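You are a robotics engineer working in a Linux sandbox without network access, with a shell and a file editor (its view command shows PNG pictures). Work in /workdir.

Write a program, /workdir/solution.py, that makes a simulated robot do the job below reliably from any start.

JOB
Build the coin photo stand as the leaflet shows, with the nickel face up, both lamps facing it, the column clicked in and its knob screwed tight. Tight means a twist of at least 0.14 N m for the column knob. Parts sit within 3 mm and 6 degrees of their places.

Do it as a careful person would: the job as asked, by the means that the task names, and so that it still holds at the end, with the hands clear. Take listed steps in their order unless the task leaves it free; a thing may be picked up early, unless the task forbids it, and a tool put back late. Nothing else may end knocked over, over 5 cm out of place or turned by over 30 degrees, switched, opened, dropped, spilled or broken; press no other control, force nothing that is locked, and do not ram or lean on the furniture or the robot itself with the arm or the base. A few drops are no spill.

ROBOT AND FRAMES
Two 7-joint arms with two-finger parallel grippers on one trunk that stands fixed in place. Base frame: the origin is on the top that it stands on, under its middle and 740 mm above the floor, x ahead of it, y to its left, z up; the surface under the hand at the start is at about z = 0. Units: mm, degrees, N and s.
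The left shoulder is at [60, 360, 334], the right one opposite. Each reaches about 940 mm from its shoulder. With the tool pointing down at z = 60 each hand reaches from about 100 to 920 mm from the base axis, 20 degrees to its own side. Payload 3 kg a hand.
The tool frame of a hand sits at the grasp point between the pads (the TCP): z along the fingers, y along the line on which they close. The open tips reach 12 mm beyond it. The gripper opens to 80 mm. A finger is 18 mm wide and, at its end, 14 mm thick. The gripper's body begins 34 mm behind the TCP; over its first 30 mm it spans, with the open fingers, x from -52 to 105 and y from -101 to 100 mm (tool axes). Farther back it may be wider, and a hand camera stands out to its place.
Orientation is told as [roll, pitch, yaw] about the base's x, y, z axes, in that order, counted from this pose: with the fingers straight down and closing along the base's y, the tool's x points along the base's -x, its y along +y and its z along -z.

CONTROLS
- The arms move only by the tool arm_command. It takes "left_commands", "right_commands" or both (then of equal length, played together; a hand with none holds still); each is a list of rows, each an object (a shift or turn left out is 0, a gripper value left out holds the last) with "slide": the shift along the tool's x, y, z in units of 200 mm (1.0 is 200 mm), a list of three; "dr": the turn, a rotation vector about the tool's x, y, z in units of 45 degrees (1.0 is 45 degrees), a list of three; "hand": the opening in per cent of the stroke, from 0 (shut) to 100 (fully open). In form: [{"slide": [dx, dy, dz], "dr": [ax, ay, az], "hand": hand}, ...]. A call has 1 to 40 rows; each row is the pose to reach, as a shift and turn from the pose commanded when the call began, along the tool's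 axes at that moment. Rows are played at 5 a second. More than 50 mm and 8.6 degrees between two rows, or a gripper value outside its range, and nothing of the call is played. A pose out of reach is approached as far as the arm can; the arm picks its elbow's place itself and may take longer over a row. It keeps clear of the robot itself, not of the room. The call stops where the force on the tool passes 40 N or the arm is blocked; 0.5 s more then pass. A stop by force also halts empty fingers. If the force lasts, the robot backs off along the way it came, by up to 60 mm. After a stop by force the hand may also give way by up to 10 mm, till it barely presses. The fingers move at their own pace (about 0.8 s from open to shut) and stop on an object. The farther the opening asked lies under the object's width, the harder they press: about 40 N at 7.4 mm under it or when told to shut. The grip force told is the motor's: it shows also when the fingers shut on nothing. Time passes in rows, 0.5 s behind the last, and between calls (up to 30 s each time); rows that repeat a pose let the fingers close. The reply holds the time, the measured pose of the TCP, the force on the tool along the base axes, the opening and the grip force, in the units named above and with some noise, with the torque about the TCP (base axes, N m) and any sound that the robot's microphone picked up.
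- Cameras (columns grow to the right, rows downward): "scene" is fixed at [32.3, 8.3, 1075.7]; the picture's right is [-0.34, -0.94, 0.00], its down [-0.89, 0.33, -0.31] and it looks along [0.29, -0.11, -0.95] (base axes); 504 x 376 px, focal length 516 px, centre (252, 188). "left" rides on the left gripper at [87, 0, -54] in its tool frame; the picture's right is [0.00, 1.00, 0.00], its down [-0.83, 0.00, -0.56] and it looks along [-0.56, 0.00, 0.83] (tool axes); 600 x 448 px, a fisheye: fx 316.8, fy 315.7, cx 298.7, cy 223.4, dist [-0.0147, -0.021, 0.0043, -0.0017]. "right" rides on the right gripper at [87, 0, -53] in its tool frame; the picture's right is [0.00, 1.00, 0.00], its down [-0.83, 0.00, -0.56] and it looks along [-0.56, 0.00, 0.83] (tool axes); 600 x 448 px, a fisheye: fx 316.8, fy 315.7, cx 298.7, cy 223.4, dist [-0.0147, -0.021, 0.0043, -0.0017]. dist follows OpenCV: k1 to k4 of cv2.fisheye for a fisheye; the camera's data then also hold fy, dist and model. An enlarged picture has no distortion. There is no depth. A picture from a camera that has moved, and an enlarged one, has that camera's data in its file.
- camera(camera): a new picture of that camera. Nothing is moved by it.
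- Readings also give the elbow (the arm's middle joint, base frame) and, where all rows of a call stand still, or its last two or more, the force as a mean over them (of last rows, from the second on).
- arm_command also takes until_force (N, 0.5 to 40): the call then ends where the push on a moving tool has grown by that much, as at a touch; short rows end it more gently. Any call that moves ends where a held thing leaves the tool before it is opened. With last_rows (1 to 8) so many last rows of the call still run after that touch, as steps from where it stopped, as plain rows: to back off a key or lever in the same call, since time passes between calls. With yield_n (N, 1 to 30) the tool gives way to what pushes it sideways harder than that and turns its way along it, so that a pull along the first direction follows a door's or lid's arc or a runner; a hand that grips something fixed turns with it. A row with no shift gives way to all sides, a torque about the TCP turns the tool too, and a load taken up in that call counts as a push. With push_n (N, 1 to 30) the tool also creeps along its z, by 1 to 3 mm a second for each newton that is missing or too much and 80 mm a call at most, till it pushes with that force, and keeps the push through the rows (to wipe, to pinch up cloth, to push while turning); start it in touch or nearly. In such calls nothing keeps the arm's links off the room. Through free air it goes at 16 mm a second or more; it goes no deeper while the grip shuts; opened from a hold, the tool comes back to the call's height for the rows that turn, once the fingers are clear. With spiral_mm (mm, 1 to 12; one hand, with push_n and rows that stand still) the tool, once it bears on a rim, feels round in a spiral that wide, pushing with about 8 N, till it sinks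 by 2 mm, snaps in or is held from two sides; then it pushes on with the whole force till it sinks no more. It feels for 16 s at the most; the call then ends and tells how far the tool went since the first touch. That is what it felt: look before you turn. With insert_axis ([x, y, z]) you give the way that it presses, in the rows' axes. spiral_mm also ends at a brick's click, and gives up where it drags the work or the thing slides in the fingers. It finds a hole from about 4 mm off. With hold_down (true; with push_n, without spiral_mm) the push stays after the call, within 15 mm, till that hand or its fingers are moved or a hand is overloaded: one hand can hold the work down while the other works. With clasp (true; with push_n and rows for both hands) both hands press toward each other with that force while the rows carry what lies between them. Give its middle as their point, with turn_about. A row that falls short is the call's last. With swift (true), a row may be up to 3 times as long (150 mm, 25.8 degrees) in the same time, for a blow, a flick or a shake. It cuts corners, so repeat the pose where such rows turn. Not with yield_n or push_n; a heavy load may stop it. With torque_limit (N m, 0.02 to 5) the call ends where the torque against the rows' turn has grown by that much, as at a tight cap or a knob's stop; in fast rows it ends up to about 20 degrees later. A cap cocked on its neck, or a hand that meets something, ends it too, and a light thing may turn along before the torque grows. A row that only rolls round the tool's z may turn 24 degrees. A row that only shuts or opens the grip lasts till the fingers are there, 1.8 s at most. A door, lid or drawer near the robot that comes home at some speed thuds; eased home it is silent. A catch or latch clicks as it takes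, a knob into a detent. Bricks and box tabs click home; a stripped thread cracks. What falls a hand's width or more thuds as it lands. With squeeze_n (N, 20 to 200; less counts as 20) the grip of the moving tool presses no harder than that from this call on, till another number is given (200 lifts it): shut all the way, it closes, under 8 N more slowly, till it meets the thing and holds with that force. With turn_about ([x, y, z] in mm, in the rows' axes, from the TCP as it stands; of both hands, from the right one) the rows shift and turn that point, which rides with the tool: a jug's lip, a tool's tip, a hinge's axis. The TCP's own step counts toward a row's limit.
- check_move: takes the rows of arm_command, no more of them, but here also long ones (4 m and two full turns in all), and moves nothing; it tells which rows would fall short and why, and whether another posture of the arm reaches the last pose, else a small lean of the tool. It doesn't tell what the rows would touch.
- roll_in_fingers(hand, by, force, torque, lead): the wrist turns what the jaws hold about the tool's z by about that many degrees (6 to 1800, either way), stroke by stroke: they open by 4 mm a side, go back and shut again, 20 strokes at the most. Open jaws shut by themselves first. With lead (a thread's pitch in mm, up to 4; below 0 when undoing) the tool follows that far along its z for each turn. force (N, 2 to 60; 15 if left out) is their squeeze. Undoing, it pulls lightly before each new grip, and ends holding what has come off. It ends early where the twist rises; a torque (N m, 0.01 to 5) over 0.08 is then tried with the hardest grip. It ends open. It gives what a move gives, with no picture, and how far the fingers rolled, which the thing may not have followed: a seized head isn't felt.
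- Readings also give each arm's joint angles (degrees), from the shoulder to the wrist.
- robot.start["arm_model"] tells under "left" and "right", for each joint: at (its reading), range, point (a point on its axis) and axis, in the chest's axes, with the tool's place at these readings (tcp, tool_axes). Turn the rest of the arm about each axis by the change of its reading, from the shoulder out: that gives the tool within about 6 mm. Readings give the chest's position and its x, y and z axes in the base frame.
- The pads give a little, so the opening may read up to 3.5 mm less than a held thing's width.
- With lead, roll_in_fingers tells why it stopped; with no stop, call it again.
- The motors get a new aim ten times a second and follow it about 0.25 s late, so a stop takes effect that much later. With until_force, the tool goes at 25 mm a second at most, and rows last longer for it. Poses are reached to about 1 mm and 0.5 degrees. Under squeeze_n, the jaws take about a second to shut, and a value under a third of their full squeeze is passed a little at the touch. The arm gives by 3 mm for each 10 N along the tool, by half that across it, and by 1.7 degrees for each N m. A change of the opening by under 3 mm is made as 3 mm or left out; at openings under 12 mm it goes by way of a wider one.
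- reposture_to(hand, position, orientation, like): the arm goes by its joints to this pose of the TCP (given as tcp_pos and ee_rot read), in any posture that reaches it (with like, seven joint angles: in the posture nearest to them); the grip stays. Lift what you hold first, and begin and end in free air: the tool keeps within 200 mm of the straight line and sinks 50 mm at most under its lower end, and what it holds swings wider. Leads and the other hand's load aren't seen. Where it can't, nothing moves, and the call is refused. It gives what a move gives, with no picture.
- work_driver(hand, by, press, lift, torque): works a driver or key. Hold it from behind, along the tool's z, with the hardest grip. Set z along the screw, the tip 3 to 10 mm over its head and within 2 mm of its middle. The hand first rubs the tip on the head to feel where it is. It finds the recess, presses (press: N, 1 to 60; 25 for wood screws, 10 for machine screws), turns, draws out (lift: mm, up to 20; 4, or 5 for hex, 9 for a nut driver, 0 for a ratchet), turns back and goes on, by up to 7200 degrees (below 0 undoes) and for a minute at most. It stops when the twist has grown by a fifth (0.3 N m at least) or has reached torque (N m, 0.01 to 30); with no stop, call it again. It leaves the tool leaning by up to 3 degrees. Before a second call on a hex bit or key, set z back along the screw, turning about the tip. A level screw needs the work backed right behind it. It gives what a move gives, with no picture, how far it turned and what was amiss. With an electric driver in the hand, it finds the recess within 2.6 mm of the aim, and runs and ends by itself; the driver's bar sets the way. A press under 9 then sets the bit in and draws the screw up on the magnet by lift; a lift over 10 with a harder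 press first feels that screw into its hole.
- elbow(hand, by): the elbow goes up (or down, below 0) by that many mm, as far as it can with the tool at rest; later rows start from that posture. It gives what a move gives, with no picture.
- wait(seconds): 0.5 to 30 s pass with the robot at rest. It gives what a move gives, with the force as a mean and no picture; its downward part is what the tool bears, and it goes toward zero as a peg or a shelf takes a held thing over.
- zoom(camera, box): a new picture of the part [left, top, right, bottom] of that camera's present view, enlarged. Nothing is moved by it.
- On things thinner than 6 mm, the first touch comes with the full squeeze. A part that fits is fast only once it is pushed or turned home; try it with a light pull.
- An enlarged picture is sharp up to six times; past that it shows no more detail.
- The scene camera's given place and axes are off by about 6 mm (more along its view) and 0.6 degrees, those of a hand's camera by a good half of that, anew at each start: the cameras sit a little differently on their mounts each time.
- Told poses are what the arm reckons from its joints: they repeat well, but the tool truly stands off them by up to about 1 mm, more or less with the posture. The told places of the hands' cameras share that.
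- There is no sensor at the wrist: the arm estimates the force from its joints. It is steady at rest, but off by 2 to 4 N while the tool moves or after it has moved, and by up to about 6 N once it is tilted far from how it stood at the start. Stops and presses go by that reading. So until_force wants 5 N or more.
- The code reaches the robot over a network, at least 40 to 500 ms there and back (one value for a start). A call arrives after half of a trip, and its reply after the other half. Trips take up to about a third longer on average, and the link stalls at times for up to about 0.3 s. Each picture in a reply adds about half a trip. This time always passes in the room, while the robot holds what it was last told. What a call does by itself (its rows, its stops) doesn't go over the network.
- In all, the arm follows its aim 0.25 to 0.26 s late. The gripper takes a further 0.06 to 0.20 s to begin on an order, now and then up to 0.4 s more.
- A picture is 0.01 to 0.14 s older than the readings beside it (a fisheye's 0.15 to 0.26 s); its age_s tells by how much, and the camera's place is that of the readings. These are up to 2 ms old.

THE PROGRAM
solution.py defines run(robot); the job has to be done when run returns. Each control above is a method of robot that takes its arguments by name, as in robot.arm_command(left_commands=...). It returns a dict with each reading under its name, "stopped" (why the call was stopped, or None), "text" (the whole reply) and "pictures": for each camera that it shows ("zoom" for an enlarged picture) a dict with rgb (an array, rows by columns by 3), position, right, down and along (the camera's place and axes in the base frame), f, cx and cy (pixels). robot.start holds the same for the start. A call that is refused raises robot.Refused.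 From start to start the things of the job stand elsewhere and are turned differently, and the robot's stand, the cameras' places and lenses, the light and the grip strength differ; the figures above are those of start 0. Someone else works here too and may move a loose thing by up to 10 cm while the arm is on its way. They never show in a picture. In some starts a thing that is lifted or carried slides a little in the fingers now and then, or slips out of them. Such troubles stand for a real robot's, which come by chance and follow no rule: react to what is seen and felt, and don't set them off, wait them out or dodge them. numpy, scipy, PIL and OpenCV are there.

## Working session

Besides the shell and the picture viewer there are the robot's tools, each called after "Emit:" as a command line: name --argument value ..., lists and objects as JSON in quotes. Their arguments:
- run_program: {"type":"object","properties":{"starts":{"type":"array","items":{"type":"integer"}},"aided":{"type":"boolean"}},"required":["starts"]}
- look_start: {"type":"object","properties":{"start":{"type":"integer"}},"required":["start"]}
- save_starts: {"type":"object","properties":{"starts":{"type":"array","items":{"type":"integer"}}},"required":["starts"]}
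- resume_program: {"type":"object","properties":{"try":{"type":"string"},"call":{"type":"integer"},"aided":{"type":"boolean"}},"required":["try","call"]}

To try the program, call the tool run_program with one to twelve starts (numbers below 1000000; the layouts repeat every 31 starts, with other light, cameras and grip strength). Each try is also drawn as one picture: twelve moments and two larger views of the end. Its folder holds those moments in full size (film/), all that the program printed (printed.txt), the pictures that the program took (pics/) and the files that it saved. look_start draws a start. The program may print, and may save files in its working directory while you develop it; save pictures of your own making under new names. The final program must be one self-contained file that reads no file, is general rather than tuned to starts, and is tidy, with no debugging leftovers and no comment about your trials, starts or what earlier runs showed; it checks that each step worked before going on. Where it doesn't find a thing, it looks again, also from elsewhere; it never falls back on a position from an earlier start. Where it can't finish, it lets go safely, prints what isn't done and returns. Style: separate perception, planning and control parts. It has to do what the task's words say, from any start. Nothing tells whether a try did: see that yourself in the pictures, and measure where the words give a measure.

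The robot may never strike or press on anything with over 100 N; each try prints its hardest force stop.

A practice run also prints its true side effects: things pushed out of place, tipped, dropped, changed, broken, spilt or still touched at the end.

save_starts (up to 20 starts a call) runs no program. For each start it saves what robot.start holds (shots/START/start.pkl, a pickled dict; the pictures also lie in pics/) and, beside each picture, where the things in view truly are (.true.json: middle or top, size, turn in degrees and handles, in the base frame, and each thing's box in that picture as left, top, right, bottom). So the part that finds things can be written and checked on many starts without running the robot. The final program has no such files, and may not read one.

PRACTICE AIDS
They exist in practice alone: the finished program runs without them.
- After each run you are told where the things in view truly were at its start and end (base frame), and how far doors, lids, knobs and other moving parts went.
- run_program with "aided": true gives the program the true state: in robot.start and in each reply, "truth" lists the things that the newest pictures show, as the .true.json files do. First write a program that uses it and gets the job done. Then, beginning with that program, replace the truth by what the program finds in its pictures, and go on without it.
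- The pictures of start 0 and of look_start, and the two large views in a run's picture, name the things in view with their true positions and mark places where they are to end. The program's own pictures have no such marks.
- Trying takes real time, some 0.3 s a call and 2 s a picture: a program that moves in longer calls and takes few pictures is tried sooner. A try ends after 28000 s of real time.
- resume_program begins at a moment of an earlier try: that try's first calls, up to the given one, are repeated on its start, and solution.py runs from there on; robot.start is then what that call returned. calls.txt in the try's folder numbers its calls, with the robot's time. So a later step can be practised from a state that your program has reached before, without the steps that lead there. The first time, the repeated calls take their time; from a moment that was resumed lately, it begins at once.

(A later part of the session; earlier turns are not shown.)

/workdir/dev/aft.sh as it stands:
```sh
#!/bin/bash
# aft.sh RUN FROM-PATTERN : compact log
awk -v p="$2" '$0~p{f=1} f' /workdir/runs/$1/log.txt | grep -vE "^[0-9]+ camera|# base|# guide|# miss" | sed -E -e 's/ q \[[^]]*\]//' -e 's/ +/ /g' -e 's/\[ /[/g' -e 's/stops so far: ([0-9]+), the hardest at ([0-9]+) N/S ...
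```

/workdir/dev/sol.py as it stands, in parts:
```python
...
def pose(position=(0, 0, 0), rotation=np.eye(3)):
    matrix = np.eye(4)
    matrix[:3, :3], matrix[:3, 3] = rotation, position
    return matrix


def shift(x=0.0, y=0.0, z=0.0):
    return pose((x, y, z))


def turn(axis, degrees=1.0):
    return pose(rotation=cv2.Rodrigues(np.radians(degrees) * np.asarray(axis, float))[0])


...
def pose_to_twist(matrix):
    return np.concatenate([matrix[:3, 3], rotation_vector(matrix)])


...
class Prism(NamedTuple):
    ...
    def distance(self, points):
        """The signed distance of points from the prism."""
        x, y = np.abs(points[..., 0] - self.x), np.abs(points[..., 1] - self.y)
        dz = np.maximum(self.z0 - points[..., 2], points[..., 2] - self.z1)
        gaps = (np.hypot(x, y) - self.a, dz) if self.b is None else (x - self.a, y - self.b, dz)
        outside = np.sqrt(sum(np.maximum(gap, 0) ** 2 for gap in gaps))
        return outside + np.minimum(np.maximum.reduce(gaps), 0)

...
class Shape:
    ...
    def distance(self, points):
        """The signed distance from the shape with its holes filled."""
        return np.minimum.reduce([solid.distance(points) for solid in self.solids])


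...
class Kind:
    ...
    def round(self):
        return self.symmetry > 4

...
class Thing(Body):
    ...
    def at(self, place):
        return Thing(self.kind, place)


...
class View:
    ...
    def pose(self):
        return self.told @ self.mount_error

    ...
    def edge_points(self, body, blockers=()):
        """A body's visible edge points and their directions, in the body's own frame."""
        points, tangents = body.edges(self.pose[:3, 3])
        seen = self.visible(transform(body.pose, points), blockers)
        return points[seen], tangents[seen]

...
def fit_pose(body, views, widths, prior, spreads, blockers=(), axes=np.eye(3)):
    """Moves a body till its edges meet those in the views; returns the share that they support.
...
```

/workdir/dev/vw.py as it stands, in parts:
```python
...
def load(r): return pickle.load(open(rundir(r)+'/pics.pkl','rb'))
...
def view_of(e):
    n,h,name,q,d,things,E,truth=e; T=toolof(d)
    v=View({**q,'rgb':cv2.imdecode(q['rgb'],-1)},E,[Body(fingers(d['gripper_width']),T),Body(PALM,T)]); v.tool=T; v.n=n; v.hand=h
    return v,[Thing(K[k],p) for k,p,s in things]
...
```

```bash
cd /workdir; for s in 73 41 40 66 37; do echo "--- $s"; W=250 dev/aft.sh 033_start$s "REGRESSION" | awk '/push_n=14 /{f=1} f' | grep -E "push_n|roll|FORCE|heard|SETBACK|POPPED|queeze" | sed -e 's/force=20 torque=/T/' -e 's/fingers rolled/rolled/' | cut -c1-235 | head -${N:-17}; done
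```

```text
--- 73
781 t1152 arm_ l n10 push_n=14 [317.1 -47.3 153. ] [0. -1. -70.] w 39.0 g 30.8 F [-2.2 3.1 12.3] M [0.14 0.21 0.03] 
782 t1155 arm_ l n10 push_n=17 [317.3 -46.7 149.7] [0. -1. -70.] w 39.0 g 30.6 F [-3.6 7.1 16. ] M [0.21 0.13 0.04] heard: pop
 # POPPED True
 # SETBACK experiment B
806 t1240 roll l by=-720 T1 lead=-1.0 [341.2 -119.5 153.8] [-0. 0. 20.] w 50.6 g 0.1 F [0.7 -1.1 -0.6] M [0.33 0.14 -0.1 ] rolled: -720.0 strokes: 5
807 t1241 arm_ l n4 queeze_n=40.0 [341.2 -119.5 153.9] [-0. 0. 20.] w 32.3 g 30.9 F [1. -1.1 -0.6] M [0.33 0.13 -0.1 ] 
808 t1244 arm_ l n8 push_n=30 [342.1 -120.3 152.8] [0. 0. 20.] w 32.3 g 30.9 F [-2.1 7.3 30.1] M [0.69 0.44 -0.12] 
809 t1246 arm_ l n8 push_n=30 [342.2 -120.4 152.8] [0. 0. 20.] w 32.3 g 31.1 F [-1.7 6.9 29.9] M [0.69 0.45 -0.11] 
810 t1248 arm_ l n11 il_force=36.0 [342.7 -121. 153.9] [0. 0. 20.] w 32.3 g 30.8 F [0.1 -1.3 2.5] M [0.21 0.02 -0.18] STOP S1:42 FORCE r10 42N
812 t1300 roll l by=1800 T0.26 lead=1.0 [342.3 -117.2 152.3] [-0. 1. -105.] w 50.2 g 0.0 F [0.3 -0.7 0.6] M [0.21 0.11 -0.03] STOP S1:42 rolled: 715.0 strokes: 6 stopped: the twist at the wrist rose to the torque asked for
 # SETBACK the column doesn't click in
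819 t1373 roll l by=-720 T1 lead=-1.0 [342. -118.3 154.6] [-1. 0. 20.] w 50.6 g 0.0 F [1. -1.3 -1.1] M [0.18 0.15 -0.17] S1:42 rolled: -720.0 strokes: 5
820 t1375 arm_ l n4 queeze_n=40.0 [342. -118.3 154.6] [-1. 0. 20.] w 32.3 g 31.1 F [0.9 -1.3 -0.9] M [0.19 0.13 -0.17] S1:42
821 t1377 arm_ l n8 push_n=30 [343.7 -120.8 152.2] [-1. 0. 20.] w 32.6 g 30.3 F [-2. 4.2 29.5] M [0.36 0.43 -0.1 ] S1:42
822 t1379 arm_ l n8 push_n=30 [343.7 -120.9 152.2] [-1. 0. 20.] w 32.6 g 30.7 F [-1.8 4.2 29.7] M [0.35 0.45 -0.09] S1:42
823 t1381 arm_ l n10 il_force=36.0 [343.8 -120.9 153.2] [-1. 0. 20.] w 32.6 g 31.3 F [0.9 0.5 3. ] M [0.31 0.2 -0.1 ] STOP S2:43 FORCE r8 43N
825 t1434 roll l by=1800 T0.26 lead=1.0 [341.9 -117.5 152.5] [0. -1. -103.] w 49.9 g 0.1 F [0.5 -0.8 -0.9] M [0.21 0.21 -0.03] STOP S2:43 rolled: 699.0 strokes: 6 stopped: the twist at the wrist rose to the torque asked for
--- 41
683 t1181 arm_ l n10 push_n=14 [251.4 -165.7 153.7] [0. -0. 5.] w 39.9 g 28.5 F [-2.7 0.9 13.4] M [0.41 -0.27 0.26] 
684 t1184 arm_ l n10 push_n=17 [250.5 -166.4 150.2] [0. -0. 5.] w 39.9 g 29.1 F [-7.2 0.4 14.7] M [0.24 -0.45 0.11] heard: pop
 # POPPED True
 # SETBACK experiment B
708 t1271 roll l by=-720 T1 lead=-1.0 [327.7 -158.3 154.5] [-0. 0. 4.] w 51.5 g 0.2 F [-1.5 -1.8 0.9] M [0.25 -0.2 0.04] rolled: -720.0 strokes: 5
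709 t1273 arm_ l n4 queeze_n=40.0 [327.7 -158.3 154.5] [-0. 0. 4.] w 32.3 g 28.7 F [-1.5 -1.8 0.9] M [0.25 -0.2 0.04] 
710 t1275 arm_ l n8 push_n=30 [329. -160.3 152.7] [-0. 0. 4.] w 32.3 g 29.5 F [-5. 5.1 29.6] M [0.28 0.1 -0.08] 
711 t1277 arm_ l n8 push_n=30 [328.9 -160.2 152.6] [-1. 0. 4.] w 32.3 g 29.3 F [-3.8 3.2 29.6] M [0.26 0.1 -0.07] 
712 t1280 arm_ l n11 il_force=36.0 [328.8 -160.7 153.3] [-1. 0. 4.] w 32.3 g 29.2 F [-1.3 1. 4.7] M [0.09 -0.08 0.18] STOP S1:44 FORCE r10 44N
714 t1332 roll l by=1800 T0.26 lead=1.0 [328.5 -156.9 152.7] [0. -1. -111.] w 50.2 g 0.1 F [-0.4 -3.4 0.7] M [0.37 0.05 0.12] STOP S1:44 rolled: 706.0 strokes: 6 stopped: the twist at the wrist rose to the torque asked for
 # SETBACK the column doesn't click in
721 t1406 roll l by=-720 T1 lead=-1.0 [326.8 -157.8 155.4] [0. 0. 4.] w 51.5 g 0.0 F [-1.5 -2.4 -1. ] M [0.42 0.01 0.05] S1:44 rolled: -720.0 strokes: 5
722 t1407 arm_ l n4 queeze_n=40.0 [326.8 -157.8 155.4] [0. 0. 4.] w 32.3 g 28.8 F [-1.4 -2.4 -0.8] M [0.42 0.01 0.04] S1:44
723 t1410 arm_ l n8 push_n=30 [328. -160.5 153.3] [-0. -0. 4.] w 32.3 g 29.2 F [-3.6 1. 30.1] M [0.5 -0.11 -0.2 ] S1:44
724 t1412 arm_ l n8 push_n=30 [328. -160.5 153.3] [-0. -0. 4.] w 32.3 g 29.2 F [-3.4 1. 30.1] M [0.49 -0.11 -0.2 ] S1:44
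726 t1465 roll l by=1800 T0.26 lead=1.0 [328. -159.1 149.2] [-0. 0. -110.] w 50.2 g 0.2 F [-1.7 -2.8 0.8] M [0.34 -0.24 0.14] STOP S1:44 rolled: 705.0 strokes: 6 stopped: the twist at the wrist rose to the torque asked for
 # SETBACK the column doesn't click in
--- 40
756 t1382 arm_ r n10 push_n=14 [376.3 40.7 152.2] [-0. 0. 162.] w 39.8 g 24.9 F [2.9 0.5 12.7] M [-0.02 0.11 0.12] 
757 t1385 arm_ r n10 push_n=17 [378.5 40.3 147.8] [-0. 0. 162.] w 39.8 g 25.3 F [6.4 -0.9 15.9] M [-0.18 0.27 0.21] heard: pop
 # POPPED True
 # SETBACK experiment B
781 t1424 roll r by=-720 T1 lead=-1.0 [303.6 64.3 151.5] [-0. 0. 72.] w 0.0 g 0.1 F [-0.8 2.5 0.1] M [-0.21 -0.07 -0.1 ] STOP rolled: 0.0 strokes: 0 stopped: the jaws are shut, and hold nothing
782 t1425 arm_ r n4 queeze_n=40.0 [303.6 64.3 151.5] [-0. 0. 72.] w 0.0 g 0.0 F [-0.5 2.5 0.1] M [-0.21 -0.02 -0.09] 
783 t1428 arm_ r n8 push_n=30 [304.1 65.4 127.3] [0. 0. 72.] w 0.0 g 0.2 F [-5.2 -6.7 30. ] M [-0.24 0.12 0.13] 
784 t1430 arm_ r n8 push_n=30 [304.2 65.4 127.3] [0. 0. 72.] w 0.0 g 0.4 F [-5.2 -6.5 30. ] M [-0.26 0.11 0.14] 
785 t1433 arm_ r n11 il_force=36.0 [304.7 66.1 128.1] [-0. 0. 72.] w 0.0 g 0.0 F [1.4 1.2 0.6] M [0.01 0.29 -0.04] STOP S1:44 FORCE r9 44N
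787 t1436 roll r by=1800 T0.26 lead=1.0 [304.3 65.9 127.5] [-0. 0. 72.] w 0.0 g 0.0 F [1.3 1.1 0.2] M [-0.07 0.31 -0.03] STOP S1:44 rolled: 0.0 strokes: 0 stopped: the jaws are shut, and hold nothing
788 t1439 roll r by=1800 T0.26 lead=1.0 [304.2 65.9 127.5] [-0. 0. 72.] w 0.0 g 0.1 F [1.4 0.9 0.4] M [-0.05 0.33 -0.02] STOP S1:44 rolled: 0.0 strokes: 0 stopped: the jaws are shut, and hold nothing
789 t1441 roll r by=1800 T0.26 lead=1.0 [304.3 65.9 127.5] [-0. 0. 72.] w 0.0 g 0.1 F [1.4 0.8 0.2] M [-0.04 0.34 -0.02] STOP S1:44 rolled: 0.0 strokes: 0 stopped: the jaws are shut, and hold nothing
790 t1443 roll r by=1800 T0.26 lead=1.0 [304.2 65.9 127.5] [-0. 0. 72.] w 0.0 g 0.1 F [1.3 0.6 0.4] M [-0.02 0.33 -0.02] STOP S1:44 rolled: 0.0 strokes: 0 stopped: the jaws are shut, and hold nothing
791 t1446 roll r by=1800 T0.26 lead=1.0 [304.2 65.9 127.5] [-0. 0. 72.] w 0.0 g 0.0 F [1.5 1.1 0.3] M [-0.05 0.35 -0.02] STOP S1:44 rolled: 0.0 strokes: 0 stopped: the jaws are shut, and hold nothing
792 t1448 roll r by=1800 T0.26 lead=1.0 [304.2 65.9 127.5] [-0. 0. 72.] w 0.0 g 0.0 F [1.3 0.9 0.3] M [-0.05 0.32 -0.03] STOP S1:44 rolled: 0.0 strokes: 0 stopped: the jaws are shut, and hold nothing
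793 t1450 roll r by=1800 T0.26 lead=1.0 [304.2 65.9 127.5] [-0. 0. 72.] w 0.0 g 0.1 F [1.5 0.9 0.3] M [-0.05 0.34 -0.02] STOP S1:44 rolled: 0.0 strokes: 0 stopped: the jaws are shut, and hold nothing
794 t1453 roll r by=1800 T0.26 lead=1.0 [304.3 65.9 127.5] [-0. 0. 72.] w 0.0 g 0.1 F [1.5 0.7 0.1] M [-0.02 0.35 -0.03] STOP S1:44 rolled: 0.0 strokes: 0 stopped: the jaws are shut, and hold nothing
--- 66
808 t1374 arm_ l n10 push_n=14 [343.1 -139.1 153.2] [0. 1. 175.] w 40.0 g 37.1 F [-7.3 1.4 13.3] M [0.31 -0.15 0.22] 
809 t1377 arm_ l n10 push_n=17 [342.4 -140. 150. ] [1. 2. 175.] w 40.0 g 36.7 F [-7.5 -1.4 15.6] M [0.16 -0.32 0.18] heard: pop
 # POPPED True
825 t1454 roll r by=-720 T1 lead=-1.0 [416.9 -143.8 156. ] [0. 0. 176.] w 50.6 g 0.1 F [1.4 -0.2 -0.5] M [0.01 0. -0.05] rolled: -720.0 strokes: 5
826 t1456 arm_ r n4 queeze_n=40.0 [417.2 -143.6 155.7] [0. 0. 176.] w 32.4 g 37.0 F [1.6 1.1 -0.8] M [0.19 0.27 -0.1 ] 
827 t1459 arm_ r n8 push_n=30 [418.4 -143.2 148.2] [0. 0. 176.] w 32.8 g 36.3 F [2.2 3.8 -4.9] M [0.1 0.01 -0.08] STOP heard: snap S1:48 FORCE r8 48N
828 t1461 roll r by=1800 T0.26 lead=1.0 [419.3 -144.2 148.7] [0. 0. 176.] w 32.6 g 16.6 F [2.8 -4.6 1.8] M [0. 0.15 -0.13] STOP heard: thud S2:48 stopped: the force on the tool passed its limit at 40 N (the readings are from after the 
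829 t1462 roll r by=1800 T0.26 lead=1.0 [419.3 -144. 149. ] [0. 0. 176.] w 32.6 g 18.0 F [-2.8 0.8 -0.3] M [0.04 -0.02 -0.06] STOP S3:48 stopped: the force on the tool passed its limit at 40 N (the readings are from after the stop); th
830 t1464 roll r by=1800 T0.26 lead=1.0 [420.6 -143.9 149.3] [-0. 0. 176.] w 32.8 g 20.3 F [8.3 0.5 -6.6] M [-0.16 -0.06 0.01] STOP S3:48 rolled: 0.0 strokes: 0 stopped: the jaws are shut, and hold nothing
831 t1470 roll r by=1800 T0.26 lead=1.0 [423.3 -143.6 150.7] [-0. 0. 116.] w 32.8 g 18.4 F [1.1 -0.5 0.4] M [-0.09 0.22 -0.19] STOP S4:48 stopped: the force on the tool passed its limit at 40 N (the readings are from after the stop); t
832 t1488 roll r by=1800 T0.26 lead=1.0 [424.2 -142.9 154.6] [0. -0. -64.] w 32.8 g 21.6 F [-0.4 0.4 -0.3] M [0.09 -0.09 -0.11] STOP heard: pop S5:48 stopped: the force on the tool passed its limit at 40 N (the readings are from after 
833 t1538 roll r by=1800 T0.26 lead=1.0 [422.6 -148.5 156.2] [-0. 1. 116.] w 51.0 g 0.0 F [0.5 0.9 -0.8] M [0.07 0.1 -0.05] STOP S5:48 rolled: 409.0 strokes: 5 stopped: the twist at the wrist rose to the torque asked for
 # SETBACK the column doesn't click in
839 t1610 roll r by=-720 T1 lead=-1.0 [422.7 -148.3 156. ] [0. 0. 175.] w 50.4 g 0.1 F [1.3 -0.2 -0.7] M [0.07 0.18 -0.04] S5:48 rolled: -720.0 strokes: 5
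840 t1612 arm_ r n4 queeze_n=40.0 [422.7 -148.3 156. ] [0. 0. 175.] w 32.2 g 37.8 F [1.1 -0.1 -0.5] M [0.05 0.15 -0.03] S5:48
841 t1615 arm_ r n8 push_n=30 [425.6 -147.1 152.8] [-0. 1. 175.] w 32.2 g 37.2 F [-1. -1.5 31.4] M [-0.29 -0.03 0. ] S5:48
842 t1617 arm_ r n8 push_n=30 [425.7 -147. 152.8] [-0. 1. 175.] w 32.2 g 37.3 F [-1.2 -2.1 29.2] M [-0.08 0.09 -0.14] S5:48
--- 37
714 t1160 arm_ l n10 push_n=14 [310.7 -133.6 152.7] [0. -0. -110.] w 39.9 g 43.3 F [3. 8.3 13. ] M [-0.32 0.36 -0.07] 
715 t1163 arm_ l n10 push_n=17 [311.7 -133.3 149.4] [0. -1. -110.] w 39.9 g 42.8 F [2.4 11. 17. ] M [-0.5 0.39 -0.11] heard: pop
 # POPPED True
731 t1250 roll l by=-720 T1 lead=-1.0 [283.6 -205.3 160.3] [0. 0. -110.] w 50.5 g 0.0 F [3.8 2. -0.6] M [-0.25 0.65 -0.07] rolled: -720.0 strokes: 6
732 t1252 arm_ l n4 queeze_n=40.0 [283.2 -205.3 160.1] [0. 0. -110.] w 31.9 g 42.7 F [3.2 3.2 -2.5] M [-0.27 0.32 -0.08] 
733 t1254 arm_ l n8 push_n=30 [283.8 -207.7 160.1] [-0. 0. -110.] w 31.9 g 42.3 F [3.3 2.9 1.2] M [0. 0.32 -0.11] STOP S1:48 FORCE r7 48N
734 t1255 arm_ l n8 push_n=30 [283.5 -208.7 160.2] [-0. 0. -110.] w 31.9 g 43.3 F [2.3 2.8 3.7] M [0.28 0.4 -0.12] STOP S2:48 FORCE r4 40N
735 t1258 arm_ l n10 il_force=36.0 [282.1 -209.7 159.2] [-0. -0. -110.] w 31.9 g 42.1 F [-0.5 5.6 4.9] M [-0.16 -0.09 -0.1 ] STOP heard: snap S3:69 FORCE r9 69N
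737 t1287 roll l by=1800 T0.26 lead=1.0 [280.9 -209.8 159.2] [-1. 1. -110.] w 32.7 g 23.0 F [3.3 -0.3 -1.8] M [0.25 0.42 0.03] STOP heard: pop S3:69 rolled: 360.0 strokes: 4 stopped: it has come off its thread and is still held
738 t1291 roll l by=1800 T0.26 lead=1.0 [283.5 -208.5 159.8] [0. 0. -143.] w 32.7 g 24.1 F [2.2 -4.7 -6.2] M [-0.53 0.51 0.02] STOP S4:69 stopped: the force on the tool passed its limit at 40 N (the readings are from after the stop); t
739 t1305 roll l by=1800 T0.26 lead=1.0 [279.9 -213. 160.9] [0. -0. -113.] w 32.3 g 13.5 F [2. -0.2 -0.4] M [0.16 0.5 -0.03] STOP S5:69 stopped: the force on the tool passed its limit at 40 N (the readings are from after the stop); the
740 t1330 roll l by=1800 T0.26 lead=1.0 [278. -214.5 162.6] [-0. -1. -89.] w 32.7 g 19.7 F [3.3 0.8 -3.3] M [-0.02 0.67 -0.11] STOP S6:69 stopped: the force on the tool passed its limit at 40 N (the readings are from after the stop); t
741 t1346 roll l by=1800 T0.26 lead=1.0 [273.4 -214.4 164.2] [1. -1. -154.] w 50.5 g 0.1 F [1.7 -0.2 -1.7] M [0.18 0.2 -0.12] STOP S6:69 rolled: 57.0 strokes: 2 stopped: the twist at the wrist rose to the torque asked for
 # SETBACK the column doesn't click in
747 t1357 roll l by=-720 T1 lead=-1.0 [290.2 -194.8 151.1] [-0. 0. -124.] w 3.4 g 0.4 F [3.5 4.6 -0.7] M [0. 0.45 -0.05] STOP S6:69 rolled: 0.0 strokes: 0 stopped: the grip shut on nothing
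748 t1358 arm_ l n4 queeze_n=40.0 [290.7 -195.3 150.7] [0. 1. -124.] w 0.0 g 33.0 F [4.2 2.1 -2.2] M [-0.07 0.61 -0.01] STOP S7:69 FORCE r2 40N
749 t1359 arm_ l n8 push_n=30 [291.6 -194.7 148.3] [0. 1. -124.] w 0.0 g 33.2 F [4.5 0.6 7.2] M [0.27 0.21 0.01] STOP S8:103 FORCE r3 103N
```

```bash
cd /workdir; W=250 dev/aft.sh 033_start73 "REGRESSION" | awk '/push_n=14 /{f=1} f' | grep -E "push_n|roll|FORCE|heard|SETBACK|POPPED|queeze|il_force=36" | sed -e 's/force=20 torque=/T/' -e 's/fingers rolled/rolled/' | cut -c1-215 | tail -22 | head -16; echo; W=250 dev/aft.sh 033_start40 "experiment B" | head -24 | cut -c1-170; for s in 41 73 66 34 37 40; do sed '/REGRESSION DONE/q' runs/033_start$s/log.txt | awk '/== macro/{f=1} f' | grep -E "il_force=5|# down" | sed -E 's/ +/ /g' | cut -c1-130 | grep -E "STOP|down"; done
```

```text
 # SETBACK the column doesn't click in
867 t1902 roll l by=-720 T1 lead=-1.0 [342.2 -118.9 154.3] [0. 0. -56.] w 51.5 g 0.0 F [0.1 0. -0.2] M [0.2 -0.02 -0.01] S5:45 rolled: -720.0 strokes: 5
868 t1904 arm_ l n4 queeze_n=40.0 [342.2 -118.9 154.3] [0. 0. -56.] w 32.3 g 31.0 F [-0.1 0. -0.2] M [0.2 -0.03 0. ] S5:45
869 t1906 arm_ l n8 push_n=30 [343.7 -121.6 152.5] [0. -0. -56.] w 32.3 g 31.2 F [-3.2 3.1 30.6] M [0.33 0.18 -0.02] S5:45
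870 t1908 arm_ l n8 push_n=30 [343.8 -121.7 152.5] [0. -0. -56.] w 32.3 g 31.3 F [-2.8 2.9 30.4] M [0.41 0.3 -0.1 ] S5:45
871 t1911 arm_ l n10 il_force=36.0 [343.1 -122.4 148.7] [0. -0. -56.] w 32.6 g 31.2 F [0.8 -0.7 3.3] M [0.37 0.29 -0.15] STOP S6:45 FORCE r10 43N
873 t1964 roll l by=1800 T0.26 lead=1.0 [342.4 -118.5 148.8] [1. 0. -163.] w 49.9 g 0.0 F [0.4 -0.8 -0.9] M [0.13 0.2 -0.01] STOP S6:45 rolled: 693.0 strokes: 6 stopped: the twist at the wrist rose to the torque ask
 # SETBACK the column doesn't click in
880 t2039 roll l by=-720 T1 lead=-1.0 [342. -117.5 155.9] [1. -0. -55.] w 51.5 g 0.0 F [0.7 0.6 -0.3] M [0.21 0.16 -0.14] S6:45 rolled: -720.0 strokes: 6
881 t2040 arm_ l n4 queeze_n=40.0 [342. -117.5 155.9] [1. -0. -55.] w 33.3 g 31.0 F [0.9 0.6 0. ] M [0.22 0.19 -0.14] S6:45
882 t2043 arm_ l n8 push_n=30 [342.9 -120.6 152.8] [0. -1. -55.] w 33.3 g 31.0 F [-2.1 2.2 29.9] M [0.25 0.42 -0.11] S6:45
883 t2045 arm_ l n8 push_n=30 [342.9 -120.6 152.8] [0. -1. -55.] w 33.3 g 30.8 F [-2.2 2.1 30. ] M [0.27 0.41 -0.12] S6:45
884 t2047 arm_ l n11 il_force=36.0 [342.8 -120.7 153.8] [0. -1. -55.] w 33.3 g 31.0 F [-0.3 1.4 3.1] M [0.21 0.27 0.07] STOP S7:45 FORCE r9 45N
886 t2098 roll l by=1800 T0.26 lead=1.0 [341.2 -117.8 153.7] [1. 1. 165.] w 51.2 g 0.2 F [-0.4 -2.1 -0.8] M [0.36 0. 0.03] STOP S7:45 rolled: 722.0 strokes: 6 stopped: the twist at the wrist rose to the torque asked
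 # SETBACK the column doesn't click in
892 t2173 roll l by=-720 T1 lead=-1.0 [340.7 -117.8 154.1] [0. -1. -100.] w 50.6 g 0.0 F [1.4 -1. -1.1] M [0.2 0.18 -0.08] S7:45 rolled: -720.0 strokes: 6

 # SETBACK experiment B
 # == macro camera 2
758 t1389 arm_ r n16 [374.4 40.2 222.1] [-0. 1. 162.] w 39.8 g 24.6 F [0.5 1.3 -4. ] M [-0.09 -0.16 0.04] 
 # held 0.64 [0.47 -0.01 -0.36 0.12 -2.1 0.01]
763 t1395 repo r [374.2 39.8 281.4] [-0. 1. 162.] w 39.8 g 24.9 F [-0.2 1.2 -3. ] M [-0.16 -0.2 -0.16] 
764 t1397 repo r [514.6 -127.1 184.1] [1. 1. 74.] w 39.8 g 24.8 F [-0.1 0.2 -3.2] M [-0.16 -0.09 0.07] 
765 t1400 repo r [550.9 -340.1 91.5] [0. 3. -15.] w 39.8 g 24.4 F [0.1 2. -1.8] M [-0.23 0.12 0.09] 
 # held 0.7 [-1.1 -0.39 0.85 0.1 1.79 0. ]
770 t1405 arm_ r n5 [549.6 -339.7 69.4] [0. 1. -15.] w 39.8 g 25.2 F [0.4 2.4 -1. ] M [-0.15 0.04 0.16] 
771 t1407 arm_ r n7 il_force=9 [550.1 -339.8 63. ] [0. 1. -15.] w 39.8 g 25.2 F [0.3 2.2 -0.2] M [-0.28 -0.01 0.27] STOP 
 # down [0.27 -0.45 -1.3 -0.01 0.13 0.14]
773 t1409 arm_ r n1 [550.2 -339.8 63. ] [0. 1. -15.] w 53.9 g 0.0 F [0.4 2.1 -0.6] M [-0.28 -0.04 0.27] 
774 t1411 arm_ r n6 [549.7 -339.6 88. ] [0. 1. -15.] w 53.9 g 0.0 F [1.1 1.4 -0.6] M [-0.05 0.21 0.11] 
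775 t1412 arm_ r n1 [550.4 -339.4 118.6] [0. 1. -15.] w 53.9 g 0.1 F [1. 1.3 -1.1] M [0.08 0.06 -0.2 ] 
776 t1414 arm_ r n1 [550.5 -339.5 118.4] [0. 1. -15.] w 46.9 g 0.1 F [1.2 0.9 -1. ] M [0.11 0.07 -0.2 ] 
777 t1415 repo r [481.1 -99.6 182.2] [2. 1. 28.] w 46.9 g 0.2 F [0.7 0.2 -0.6] M [0.02 0.04 0.09] 
778 t1417 repo r [303.5 64.4 240.1] [-0. 0. 72.] w 46.9 g 0.0 F [0. 0.7 -1.2] M [-0.07 -0.2 -0.08] 
779 t1418 repo r [303.8 64.5 180.4] [-0. 0. 72.] w 46.9 g 0.0 F [1.5 1.3 0.8] M [-0.04 0.21 0.18] 
780 t1420 arm_ r n6 il_force=10 [303.7 64.5 151.9] [-0. 0. 72.] w 46.9 g 0.0 F [-0.4 2.6 0.2] M [-0.21 -0.03 -0.09] 
781 t1424 roll r by=-720 force=20 torque=1 lead=-1.0 [303.6 64.3 151.5] [-0. 0. 72.] w 0.0 g 0.1 F [-0.8 2.5 0.1] M [-0.21 -0.07 -0.1 ] STOP fingers rolled: 0.0 strokes: 
782 t1425 arm_ r n4 queeze_n=40.0 [303.6 64.3 151.5] [-0. 0. 72.] w 0.0 g 0.0 F [-0.5 2.5 0.1] M [-0.21 -0.02 -0.09] 
783 t1428 arm_ r n8 push_n=30 [304.1 65.4 127.3] [0. 0. 72.] w 0.0 g 0.2 F [-5.2 -6.7 30. ] M [-0.24 0.12 0.13] 
784 t1430 arm_ r n8 push_n=30 [304.2 65.4 127.3] [0. 0. 72.] w 0.0 g 0.4 F [-5.2 -6.5 30. ] M [-0.26 0.11 0.14] 
785 t1433 arm_ r n11 il_force=36.0 [304.7 66.1 128.1] [-0. 0. 72.] w 0.0 g 0.0 F [1.4 1.2 0.6] M [0.01 0.29 -0.04] STOP S1:44 FORCE r9 44N
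 # down [-0.8 0.73 42.41 0.09 0.12 0.05]
590 t1018 arm_ r commands=40 il_force=5 [ 255. -160.9 201.9] [-0. 28. 50.] w 39.6 g 28.9 F [0.5 0.8 0.7] M [-0.19 0. 0.1 ] STOP 
 # down [-1.37 0.14 44.08 0.9 1.3 0.05]
597 t1028 arm_ r commands=40 il_force=5 [ 252.5 -161.3 201.4] [-1. 26. 49.] w 39.6 g 28.7 F [0.8 0.9 0.6] M [-0.05 0.13 0.09] STOP
 # down [-1.35 0.66 43.57 -0.09 -0.24 -0.1 ]
 # down [ 5.3 -2.17 43.9 -1.3 -3.58 -0.1 ]
 # down [-0.84 0.6 0.53 -0.04 -0.19 0.04]
640 t955 arm_ l commands=40 il_force=5 [316. -48.7 195.7] [ 0. -15. -71.] w 39.4 g 31.6 F [-0.2 -0.2 0.5] M [ 0.11 -0.05 0. ] STOP
 # down [ 0.14 0.55 0.98 -0.01 -0.22 -0.1 ]
 # down [0.23 0.3 1.13 0.21 0.29 0.04]
 # down [ 0.05 0.91 0.69 0.22 -0.07 0.05]
 # down [-0.29 -0.18 0.88 0.24 -0.15 0.26]
 # down [-0.26 0.19 1.13 -0.06 0.07 -0.21]
 # down [ 0.04 -0.22 0.91 0.09 -0.15 -0.21]
 # down [ 0.07 -0.39 -1.16 -0.12 -0.12 -0.02]
 # down [-0.02 0.33 12.18 0.19 -0.11 -0.16]
```

```bash
cd /workdir; sed '/REGRESSION DONE/q' runs/033_start41/log.txt | awk '/== macro/{f=1} f' | grep -vE "^[0-9]+ camera" | sed -E -e 's/ q \[[^]]*\]//' -e 's/ +/ /g' | cut -c1-150 | head -70; cd dev; grep -E "^(5[6-9]|6[01])[0-9] camera" ../runs/033_start41/log.txt | tr '\n' ' '
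```

```text
 # == macro camera 0
541 t946 repo l [420. -70.1 328.8] [ 2. -6. -75.] w 46.5 g 0.0 F [-1.2 -1.6 1.4] M [ 0.27 -0.18 0.16] dq5 
542 t947 repo l [452.6 28. 459.7] [ -7. -17. -44.] w 46.5 g 0.1 F [-1.6 -1.7 0.5] M [ 0.32 -0.09 0.05] dq0 
543 t948 repo l [476.3 215.1 514.3] [ 2. -17. -29.] w 46.5 g 0.1 F [-0.3 -2. 0.5] M [ 0.27 -0.19 0.18] dq0 
544 t950 repo l [428.9 393.3 548.7] [ 7. -18. -12.] w 46.5 g 0.1 F [ 0.4 -2.1 -0.4] M [ 0.35 -0.24 0.13] dq1 
545 t952 repo l [366.5 359.5 642.2] [ 0. 0. -45.] w 46.5 g 0.1 F [-1.9 -1.8 -1.8] M [ 0.35 -0.14 0.21] dq1 
546 t954 repo r [ 326.9 -536.5 513. ] [ 1. -18. 35.] w 46.9 g 0.1 F [2. 1.9 2.5] M [-0.25 0.21 -0.29] dq1 
547 t956 repo r [ 392.3 -550.5 340.1] [ -2. -12. 78.] w 46.9 g 0.0 F [ 0.9 -0.9 2.2] M [-0.06 0.14 -0.22] dq1 
548 t958 repo r [ 360.1 -545.6 161.4] [ -0. -12. 120.] w 46.9 g 0.1 F [1.4 0.5 0.4] M [-0.08 0.19 0.02] dq1 
 # inspect 0.72 [2.07 0.68 0.81]
 # plan [ 355.86 -533.76 47.86] [ 0. -0. 1.] right 30.02 8.68 30.0 seat
552 t964 arm_ r commands=1 [ 360.2 -545.4 161.6] [ -0. -12. 120.] w 52.8 g 0.0 F [ 1.4 0.4 -0.1] M [-0.06 0.17 0.02] 
553 t966 repo r [ 359.7 -540.4 161.6] [20. 3. 53.] w 52.8 g 0.0 F [ 0.6 -0.6 0.1] M [-0.04 0.13 0.14] dq6 
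554 t969 repo r [ 358.5 -534.7 165.7] [ 0. 30. -15.] w 52.8 g 0.0 F [ 2. -0.2 -0.9] M [-0.07 0.29 0.14] dq15 
555 t970 repo r [ 358.9 -534.3 105.5] [ 0. 30. -15.] w 52.8 g 0.1 F [-0.3 -1. 0.5] M [ 0.13 -0.08 0.24] dq2 
 # inspect 0.7 [-2.67 -0.45 0.51]
559 t975 arm_ r commands=2 [ 358.5 -534.2 100.5] [ 0. 30. -15.] w 52.8 g 0.1 F [-1.1 0.6 0.2] M [-0.03 -0.21 0.2 ] 
560 t976 arm_ r commands=5 il_force=10 [ 358.6 -534.3 75.6] [ 0. 30. -15.] w 52.8 g 0.0 F [-0.3 0.6 1.5] M [-0.06 -0.13 0.1 ] 
561 t978 arm_ r commands=4 queeze_n=40.0 [ 358.6 -534.3 75.7] [ 0. 30. -15.] w 39.6 g 28.5 F [0. 0.6 2. ] M [-0.06 -0.13 0.11] 
562 t980 arm_ r commands=6 [ 358.3 -534.1 105.4] [ 0. 30. -15.] w 39.6 g 29.2 F [-0.7 0.1 -1.4] M [-0.05 -0.15 -0.1 ] 
563 t981 arm_ r commands=1 [ 358.2 -535.2 135.8] [ 0. 30. -15.] w 39.6 g 29.1 F [ 0.1 0.6 -3.3] M [-0.03 0.17 0.08] 
564 t983 repo r [ 376.8 -316.3 220.7] [ 2. 30. 18.] w 39.6 g 28.1 F [ 0. -1. -4.4] M [0. 0.11 0.1 ] dq1 
565 t984 repo r [ 253.1 -162.7 291.6] [ 0. 30. 50.] w 39.6 g 29.1 F [ 2.3 1. -1.9] M [-0.23 0.23 0.03] dq1 
566 t986 repo r [ 253.9 -163. 232. ] [ 0. 30. 49.] w 39.6 g 29.6 F [-0.6 1.4 1.3] M [-0.01 -0.16 0.15] dq1 
 # held 0.7 [ 1.87 -0.78 0.86 0.11 -0.08 0.06]
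 # base 0.6 [-0.5 -1.32 0.17 0. -0.01 0.35]
 # guide 0.74 [ 0.54 0.74 -0.11 0.16 0.05 -0.32]
571 t991 arm_ r commands=4 [ 254. -160.9 212.5] [ 0. 30. 50.] w 39.6 g 29.5 F [-0.8 0.2 1.3] M [ 0.08 -0.12 0.13] 
 # held 0.7 [-0.26 -0.34 0.77 -0.37 2.18 -0.21]
 # base 0.58 [-0.11 0.09 -0.05 0. -0.03 0.03]
 # guide 0.68 [ 1.24 0.78 -0.16 0.33 0.22 -0.71]
576 t996 arm_ r commands=1 [ 254.2 -161.1 208.7] [-0. 28. 50.] w 39.6 g 29.6 F [-3.4 1.1 0.2] M [-0.07 -0.41 0.23] 
 # miss [-0.5 0.6 -0. ]
577 t1000 arm_ r commands=40 il_force=5 [ 253.6 -160.9 201.1] [-0. 28. 50.] w 39.6 g 29.0 F [ 0.8 2.9 -0.5] M [-0.23 0.18 -0.04] STOP 
579 t1003 arm_ r commands=40 il_force=5 [ 253.3 -160.7 200.7] [-0. 28. 50.] w 39.6 g 28.8 F [ 0.3 -0.1 0.4] M [ 0.03 0.2 -0.17] STOP 
 # held 0.69 [ 0.21 0.47 0.01 -0.08 0.15 -0.04]
 # down [-0.8 0.73 42.41 0.09 0.12 0.05]
585 t1009 arm_ r commands=2 [ 255.1 -161.3 208.3] [-0. 28. 50.] w 39.6 g 28.9 F [ 1.6 1.1 -4. ] M [-0.24 0.25 0.06] 
 # miss [ 0.3 0.62 -0. ]
586 t1010 arm_ r commands=40 il_force=5 [ 255.1 -161. 207. ] [-0. 28. 50.] w 39.6 g 28.9 F [-1. 0.7 -1.6] M [-0.13 -0.02 0.14] STOP 
588 t1015 arm_ r commands=40 il_force=5 [ 255. -161.1 201.9] [-0. 28. 50.] w 39.6 g 28.6 F [-0.7 1.4 1.4] M [-0.17 -0.14 0.2 ] STOP 
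590 t1018 arm_ r commands=40 il_force=5 [ 255. -160.9 201.9] [-0. 28. 50.] w 39.6 g 28.9 F [0.5 0.8 0.7] M [-0.19 0. 0.1 ] STOP 
 # held 0.66 [ 0.25 -0.13 -0.26 -0.71 1.28 -0.38]
 # down [-1.37 0.14 44.08 0.9 1.3 0.05]
596 t1024 arm_ r commands=2 [ 252.9 -161.2 207.7] [-1. 26. 49.] w 39.6 g 28.9 F [-0.2 -0.6 -3.1] M [-0.01 0.04 0.07] 
 # miss [ 0.19 0.73 -0. ]
597 t1028 arm_ r commands=40 il_force=5 [ 252.5 -161.3 201.4] [-1. 26. 49.] w 39.6 g 28.7 F [0.8 0.9 0.6] M [-0.05 0.13 0.09] STOP 
599 t1031 arm_ r commands=40 il_force=5 [ 252.6 -161.1 201.4] [-1. 26. 49.] w 39.6 g 28.5 F [ 0.5 1.1 -1. ] M [-0.09 0.08 0.13] STOP 
 # held 0.67 [ 0.11 -0.1 -0.11 0.08 -0.24 0.04]
 # down [-1.35 0.66 43.57 -0.09 -0.24 -0.1 ]
605 t1037 arm_ r commands=2 [ 254.3 -160.5 208.3] [-1. 26. 49.] w 39.6 g 29.1 F [ 0. 0.3 -3. ] M [-0.1 0.04 -0.06] 
 # miss [ 0.13 0.93 -0. ]
606 t1040 arm_ r commands=40 il_force=5 [ 254.9 -160.1 202. ] [-1. 26. 49.] w 39.6 g 29.0 F [ 0.7 1.9 -0.3] M [-0.26 -0.02 0.03] STOP 
608 t1043 arm_ r commands=40 il_force=5 [ 254.9 -159.9 202. ] [-1. 26. 49.] w 39.6 g 28.8 F [ 0.9 2.5 -0.2] M [-0.32 0.02 0.03] STOP 
 # held 0.7 [-0.23 -0.32 0.04 1.05 -3.35 0.59]
 # down [ 5.3 -2.17 43.9 -1.3 -3.58 -0.1 ]
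614 t1049 arm_ r commands=2 [ 252.7 -162.1 208.2] [ 0. 30. 50.] w 39.6 g 28.9 F [-1.7 2.3 -4.2] M [-0.42 -0.06 0.04] 
 # miss [ 0.43 0.64 -0. ]
615 t1053 arm_ r commands=40 il_force=5 [ 253.3 -161.6 200. ] [ 0. 30. 50.] w 39.6 g 29.2 F [-2.7 -0.1 0.1] M [ 0. -0.22 0.18] STOP 
617 t1058 arm_ r commands=40 il_force=5 [ 252.9 -161.8 194.2] [ 0. 30. 50.] w 39.6 g 28.9 F [ 0.5 2.6 -2.7] M [-0.29 0.06 0.23] STOP 
619 t1068 arm_ r commands=40 il_force=5 [ 252.9 -161.3 174.7] [ 0. 30. 50.] w 39.6 g 29.1 F [ 0.8 1.6 -1.3] M [-0.12 -0.09 0.04] 
620 t1075 arm_ r commands=31 il_force=5 [ 252.6 -160.7 158.5] [ 0. 30. 50.] w 39.6 g 28.6 F [ 1.5 -1.1 0. ] M [ 0.22 0.08 -0.01] 
 # down [-0.84 0.6 0.53 -0.04 -0.19 0.04]
621 t1076 arm_ r commands=1 [ 252.6 -160.7 158.5] [ 0. 30. 50.] w 53.5 g 0.1 F [ 1.6 -1.2 0.7] M [ 0.21 0.13 -0.01] 
622 t1078 arm_ r commands=5 [ 252.9 -160.9 183.3] [ 0. 30. 50.] w 53.5 g 0.1 F [-1.2 3.1 -3.7] M [-0.36 -0.11 0.07] 
623 t1078 arm_ r commands=1 [ 252.5 -161.1 213.3] [ 0. 30. 50.] w 53.5 g 0.1 F [-0.6 2.3 -1.6] M [-0.32 -0.13 0.21] 
 # seated 0.71 [-0.53 -0.45 -1.38 -1.19 -0.61 0. ]
 # == review 0
627 t1084 repo r [ 265.5 -147.7 205.6] [ 21. 0. 145.] w 53.5 g 0.1 F [-0.8 0.7 -1.3] M [-0.07 -0.06 0.15] dq1 
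628 t1087 repo r [ 271.4 -128.6 199.8] [ 0. -12. -120.] w 53.5 g 0.0 F [ 2.1 0.5 -0.4] M [ 0.15 0.13 -0.11] dq1 
568 camera 573 camera 582 camera 593 camera 602 camera 611 camera 
```

```bash
cd /workdir/dev; export OMP_NUM_THREADS=1; python vw.py 033_start41 573 574 575; cat > t27.py <<'E'
from vw import *
r=sys.argv[1]; P=load(r); idx={e[0]:i for i,e in enumerate(P)}
for n in map(int,sys.argv[2:]):
    es=[P[idx[m]] for m in (n,n+1,n+2) if m in idx]
    vs=[view_of(e) for e in es]; th=vs[0][1]; T=vs[0][0].tool; views=[v for v,_ in vs]
    part=min([t for t in th if t.kind.seats],key=lambda t:t.distance(T[:3,3]+4*T[:3,2])); bl=[t.bulk for t in th if t is not part]
    print(n,part.kind.name)
    for slip,sway in [(np.eye(4),1.2),(np.eye(4),.3)]+[(shift(z=2)@turn(Y,a),3) for a in (0,8,-8,18,-18)]:
        trial=part.at(T@slip@inverse(T)@part.pose)
        s=fit_pose(trial,views,(2,1.2,.7,.45),trial.pose,(2,1,2,.7,sway,.7),bl,T[:3,:3])
        print('  ',round(s,3),sum(len(v.edge_points(trial,bl)[0]) for v in views),np.round(pose_to_twist(inverse(T)@trial.pose@inverse(part.pose)@T),1))
E
python t27.py 033_start41 568 573 593 611
```

```text
568 macro camera
   0.704 501 [ 1.9 -0.8  0.9  0.1 -0.1  0.1]
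   0.704 502 [ 1.9 -0.8  0.9  0.1 -0.1  0.1]
   0.704 502 [ 1.8 -0.8  0.9  0.1 -0.1  0.1]
   0.611 553 [ 1.9 -0.8  1.3  1.1  4.5  0.5]
   0.545 478 [ 2.5 -0.7  0.3 -0.  -4.7 -0. ]
   0.51 560 [ 4.3 -0.2 -0.  -1.3 11.6 -0.5]
   0.622 163 [  4.6  -0.3   0.   -0.  -20.4  -0. ]
573 macro camera
   0.696 543 [-0.3 -0.3  0.8 -0.4  2.2 -0.2]
   0.702 507 [-0.  -0.4  0.3  0.   0.1  0. ]
   0.695 543 [-0.3 -0.3  0.8 -0.4  2.4 -0.2]
   0.489 584 [ 1.6 -0.5  0.3  0.3  9.7  0.2]
   0.623 157 [  5.1  -0.   -1.3   0.1 -13.4   0.1]
   0.508 567 [ 2.3  0.1 -0.1 -0.6 13.  -0.3]
   0.597 166 [  3.1   0.1  -1.    0.1 -19.8   0.1]
593 macro camera
   0.66 547 [ 0.2 -0.1 -0.3 -0.7  1.3 -0.4]
   0.665 537 [ 0.4 -0.1 -0.4 -0.8  0.8 -0.4]
   0.654 528 [ 0.3 -0.1 -0.2 -0.8  1.3 -0.4]
   0.501 566 [ 2.5  0.  -1.   0.3 10.6  0.1]
   0.649 238 [  5.   -0.3  -1.8  -0.2 -13.6  -0.1]
   0.523 558 [ 2.6  0.3 -1.2 -0.3 13.4 -0.1]
   0.592 162 [  3.9   0.4  -1.9   0.1 -20.3   0.1]
611 macro camera
   0.639 567 [ 0.2  0.   0.2 -0.5  2.  -0.3]
   0.634 562 [ 0.5 -0.   0.  -0.6  1.4 -0.3]
   0.634 561 [ 0.2  0.   0.3 -0.5  2.  -0.3]
   0.464 584 [ 1.8 -0.2 -0.3  1.6  7.9  0.7]
   0.501 459 [ 2.  -0.7 -1.   0.1 -9.1  0.1]
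   0.488 573 [ 2.8  0.2 -0.4 -0.4 14.2 -0.1]
   0.548 161 [  3.6   0.7  -1.6   0.2 -20.5   0.2]
```

View /workdir/dev/m.png

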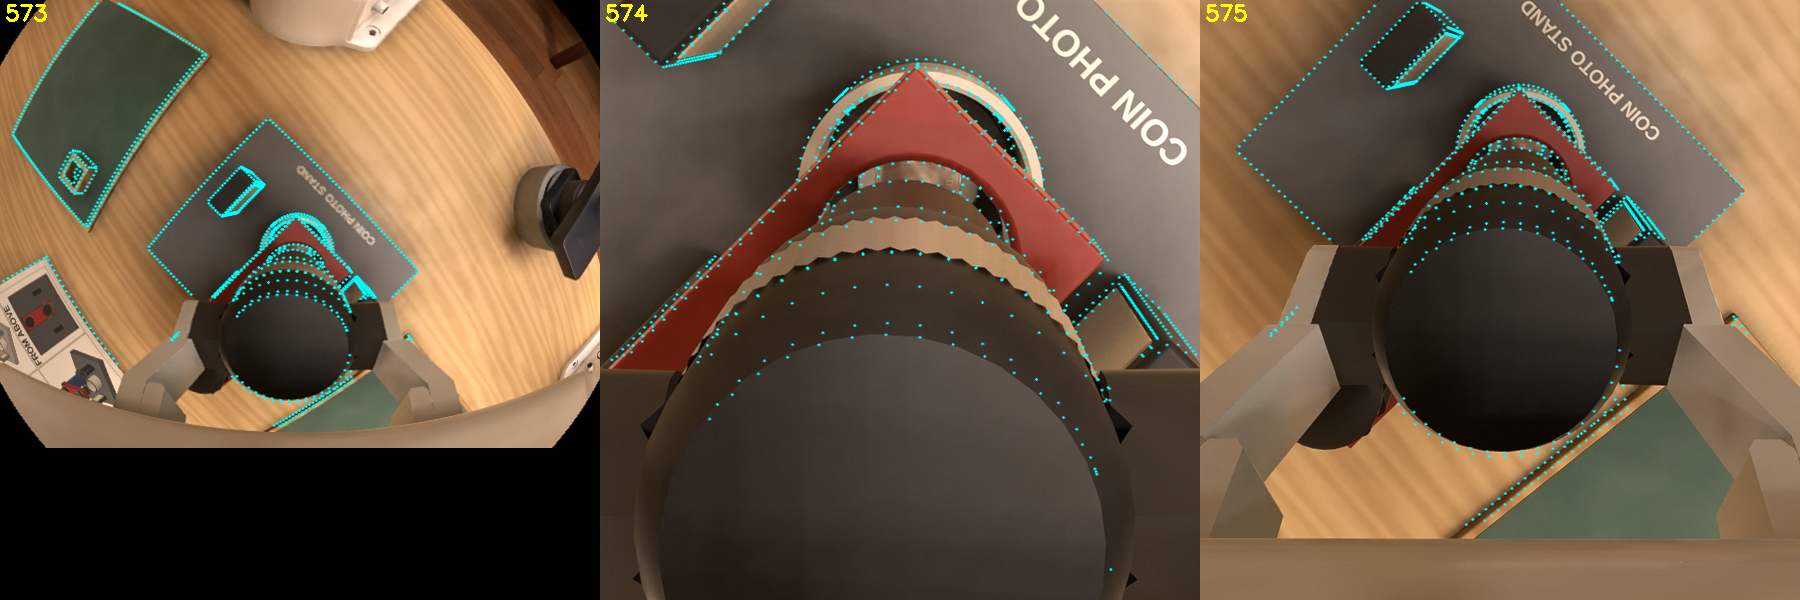

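```bash
cd /workdir; for r in runs/02[469]*/ runs/033*/; do sed '/REGRESSION DONE/q' $r/log.txt | grep " roll " | sed -E 's/.*\] +(STOP)?/\1/' | cut -c1-150; done | sed -E 's/[0-9]+\.[0-9]//' | sort | uniq -c; for r in runs/02[69]*/ runs/033*/; do sed '/REGRESSION DONE/q' $r/log.txt | grep " roll " | sed -E 's/.*rolled: ([-0-9.]+).*/\1/' | tr '\n' ' '; echo -n "| "; done
```

```text
     11 STOP fingers rolled:  strokes: 3 stopped: the twist at the wrist rose to the torque asked for
     11 STOP fingers rolled:  strokes: 4 stopped: the twist at the wrist rose to the torque asked for
      1 STOP fingers rolled:  strokes: 5 stopped: the twist at the wrist rose to the torque asked for
     29 fingers rolled:  strokes: 6
     17 fingers rolled:  strokes: 7
1140.0 900.0 111.0 | 1130.0 900.0 111.0 | 950.0 900.0 300.0 | 1020.0 900.0 209.0 | 1080.0 900.0 135.0 | 940.0 900.0 286.0 | 960.0 900.0 285.0 | 1060.0 920.0 135.0 | 1050.0 900.0 209.0 | 1010.0 900.0 248.0 | 1110.0 900.0 134.0 | 1170.0 900.0 87.0 | 1020.0 900.0 234.0 | 1080.0 900.0 135.0 | 940.0 900.0 312.0 | 1190.0 900.0 180.0 | 990.0 900.0 260.0 | 1110.0 900.0 136.0 | 
```

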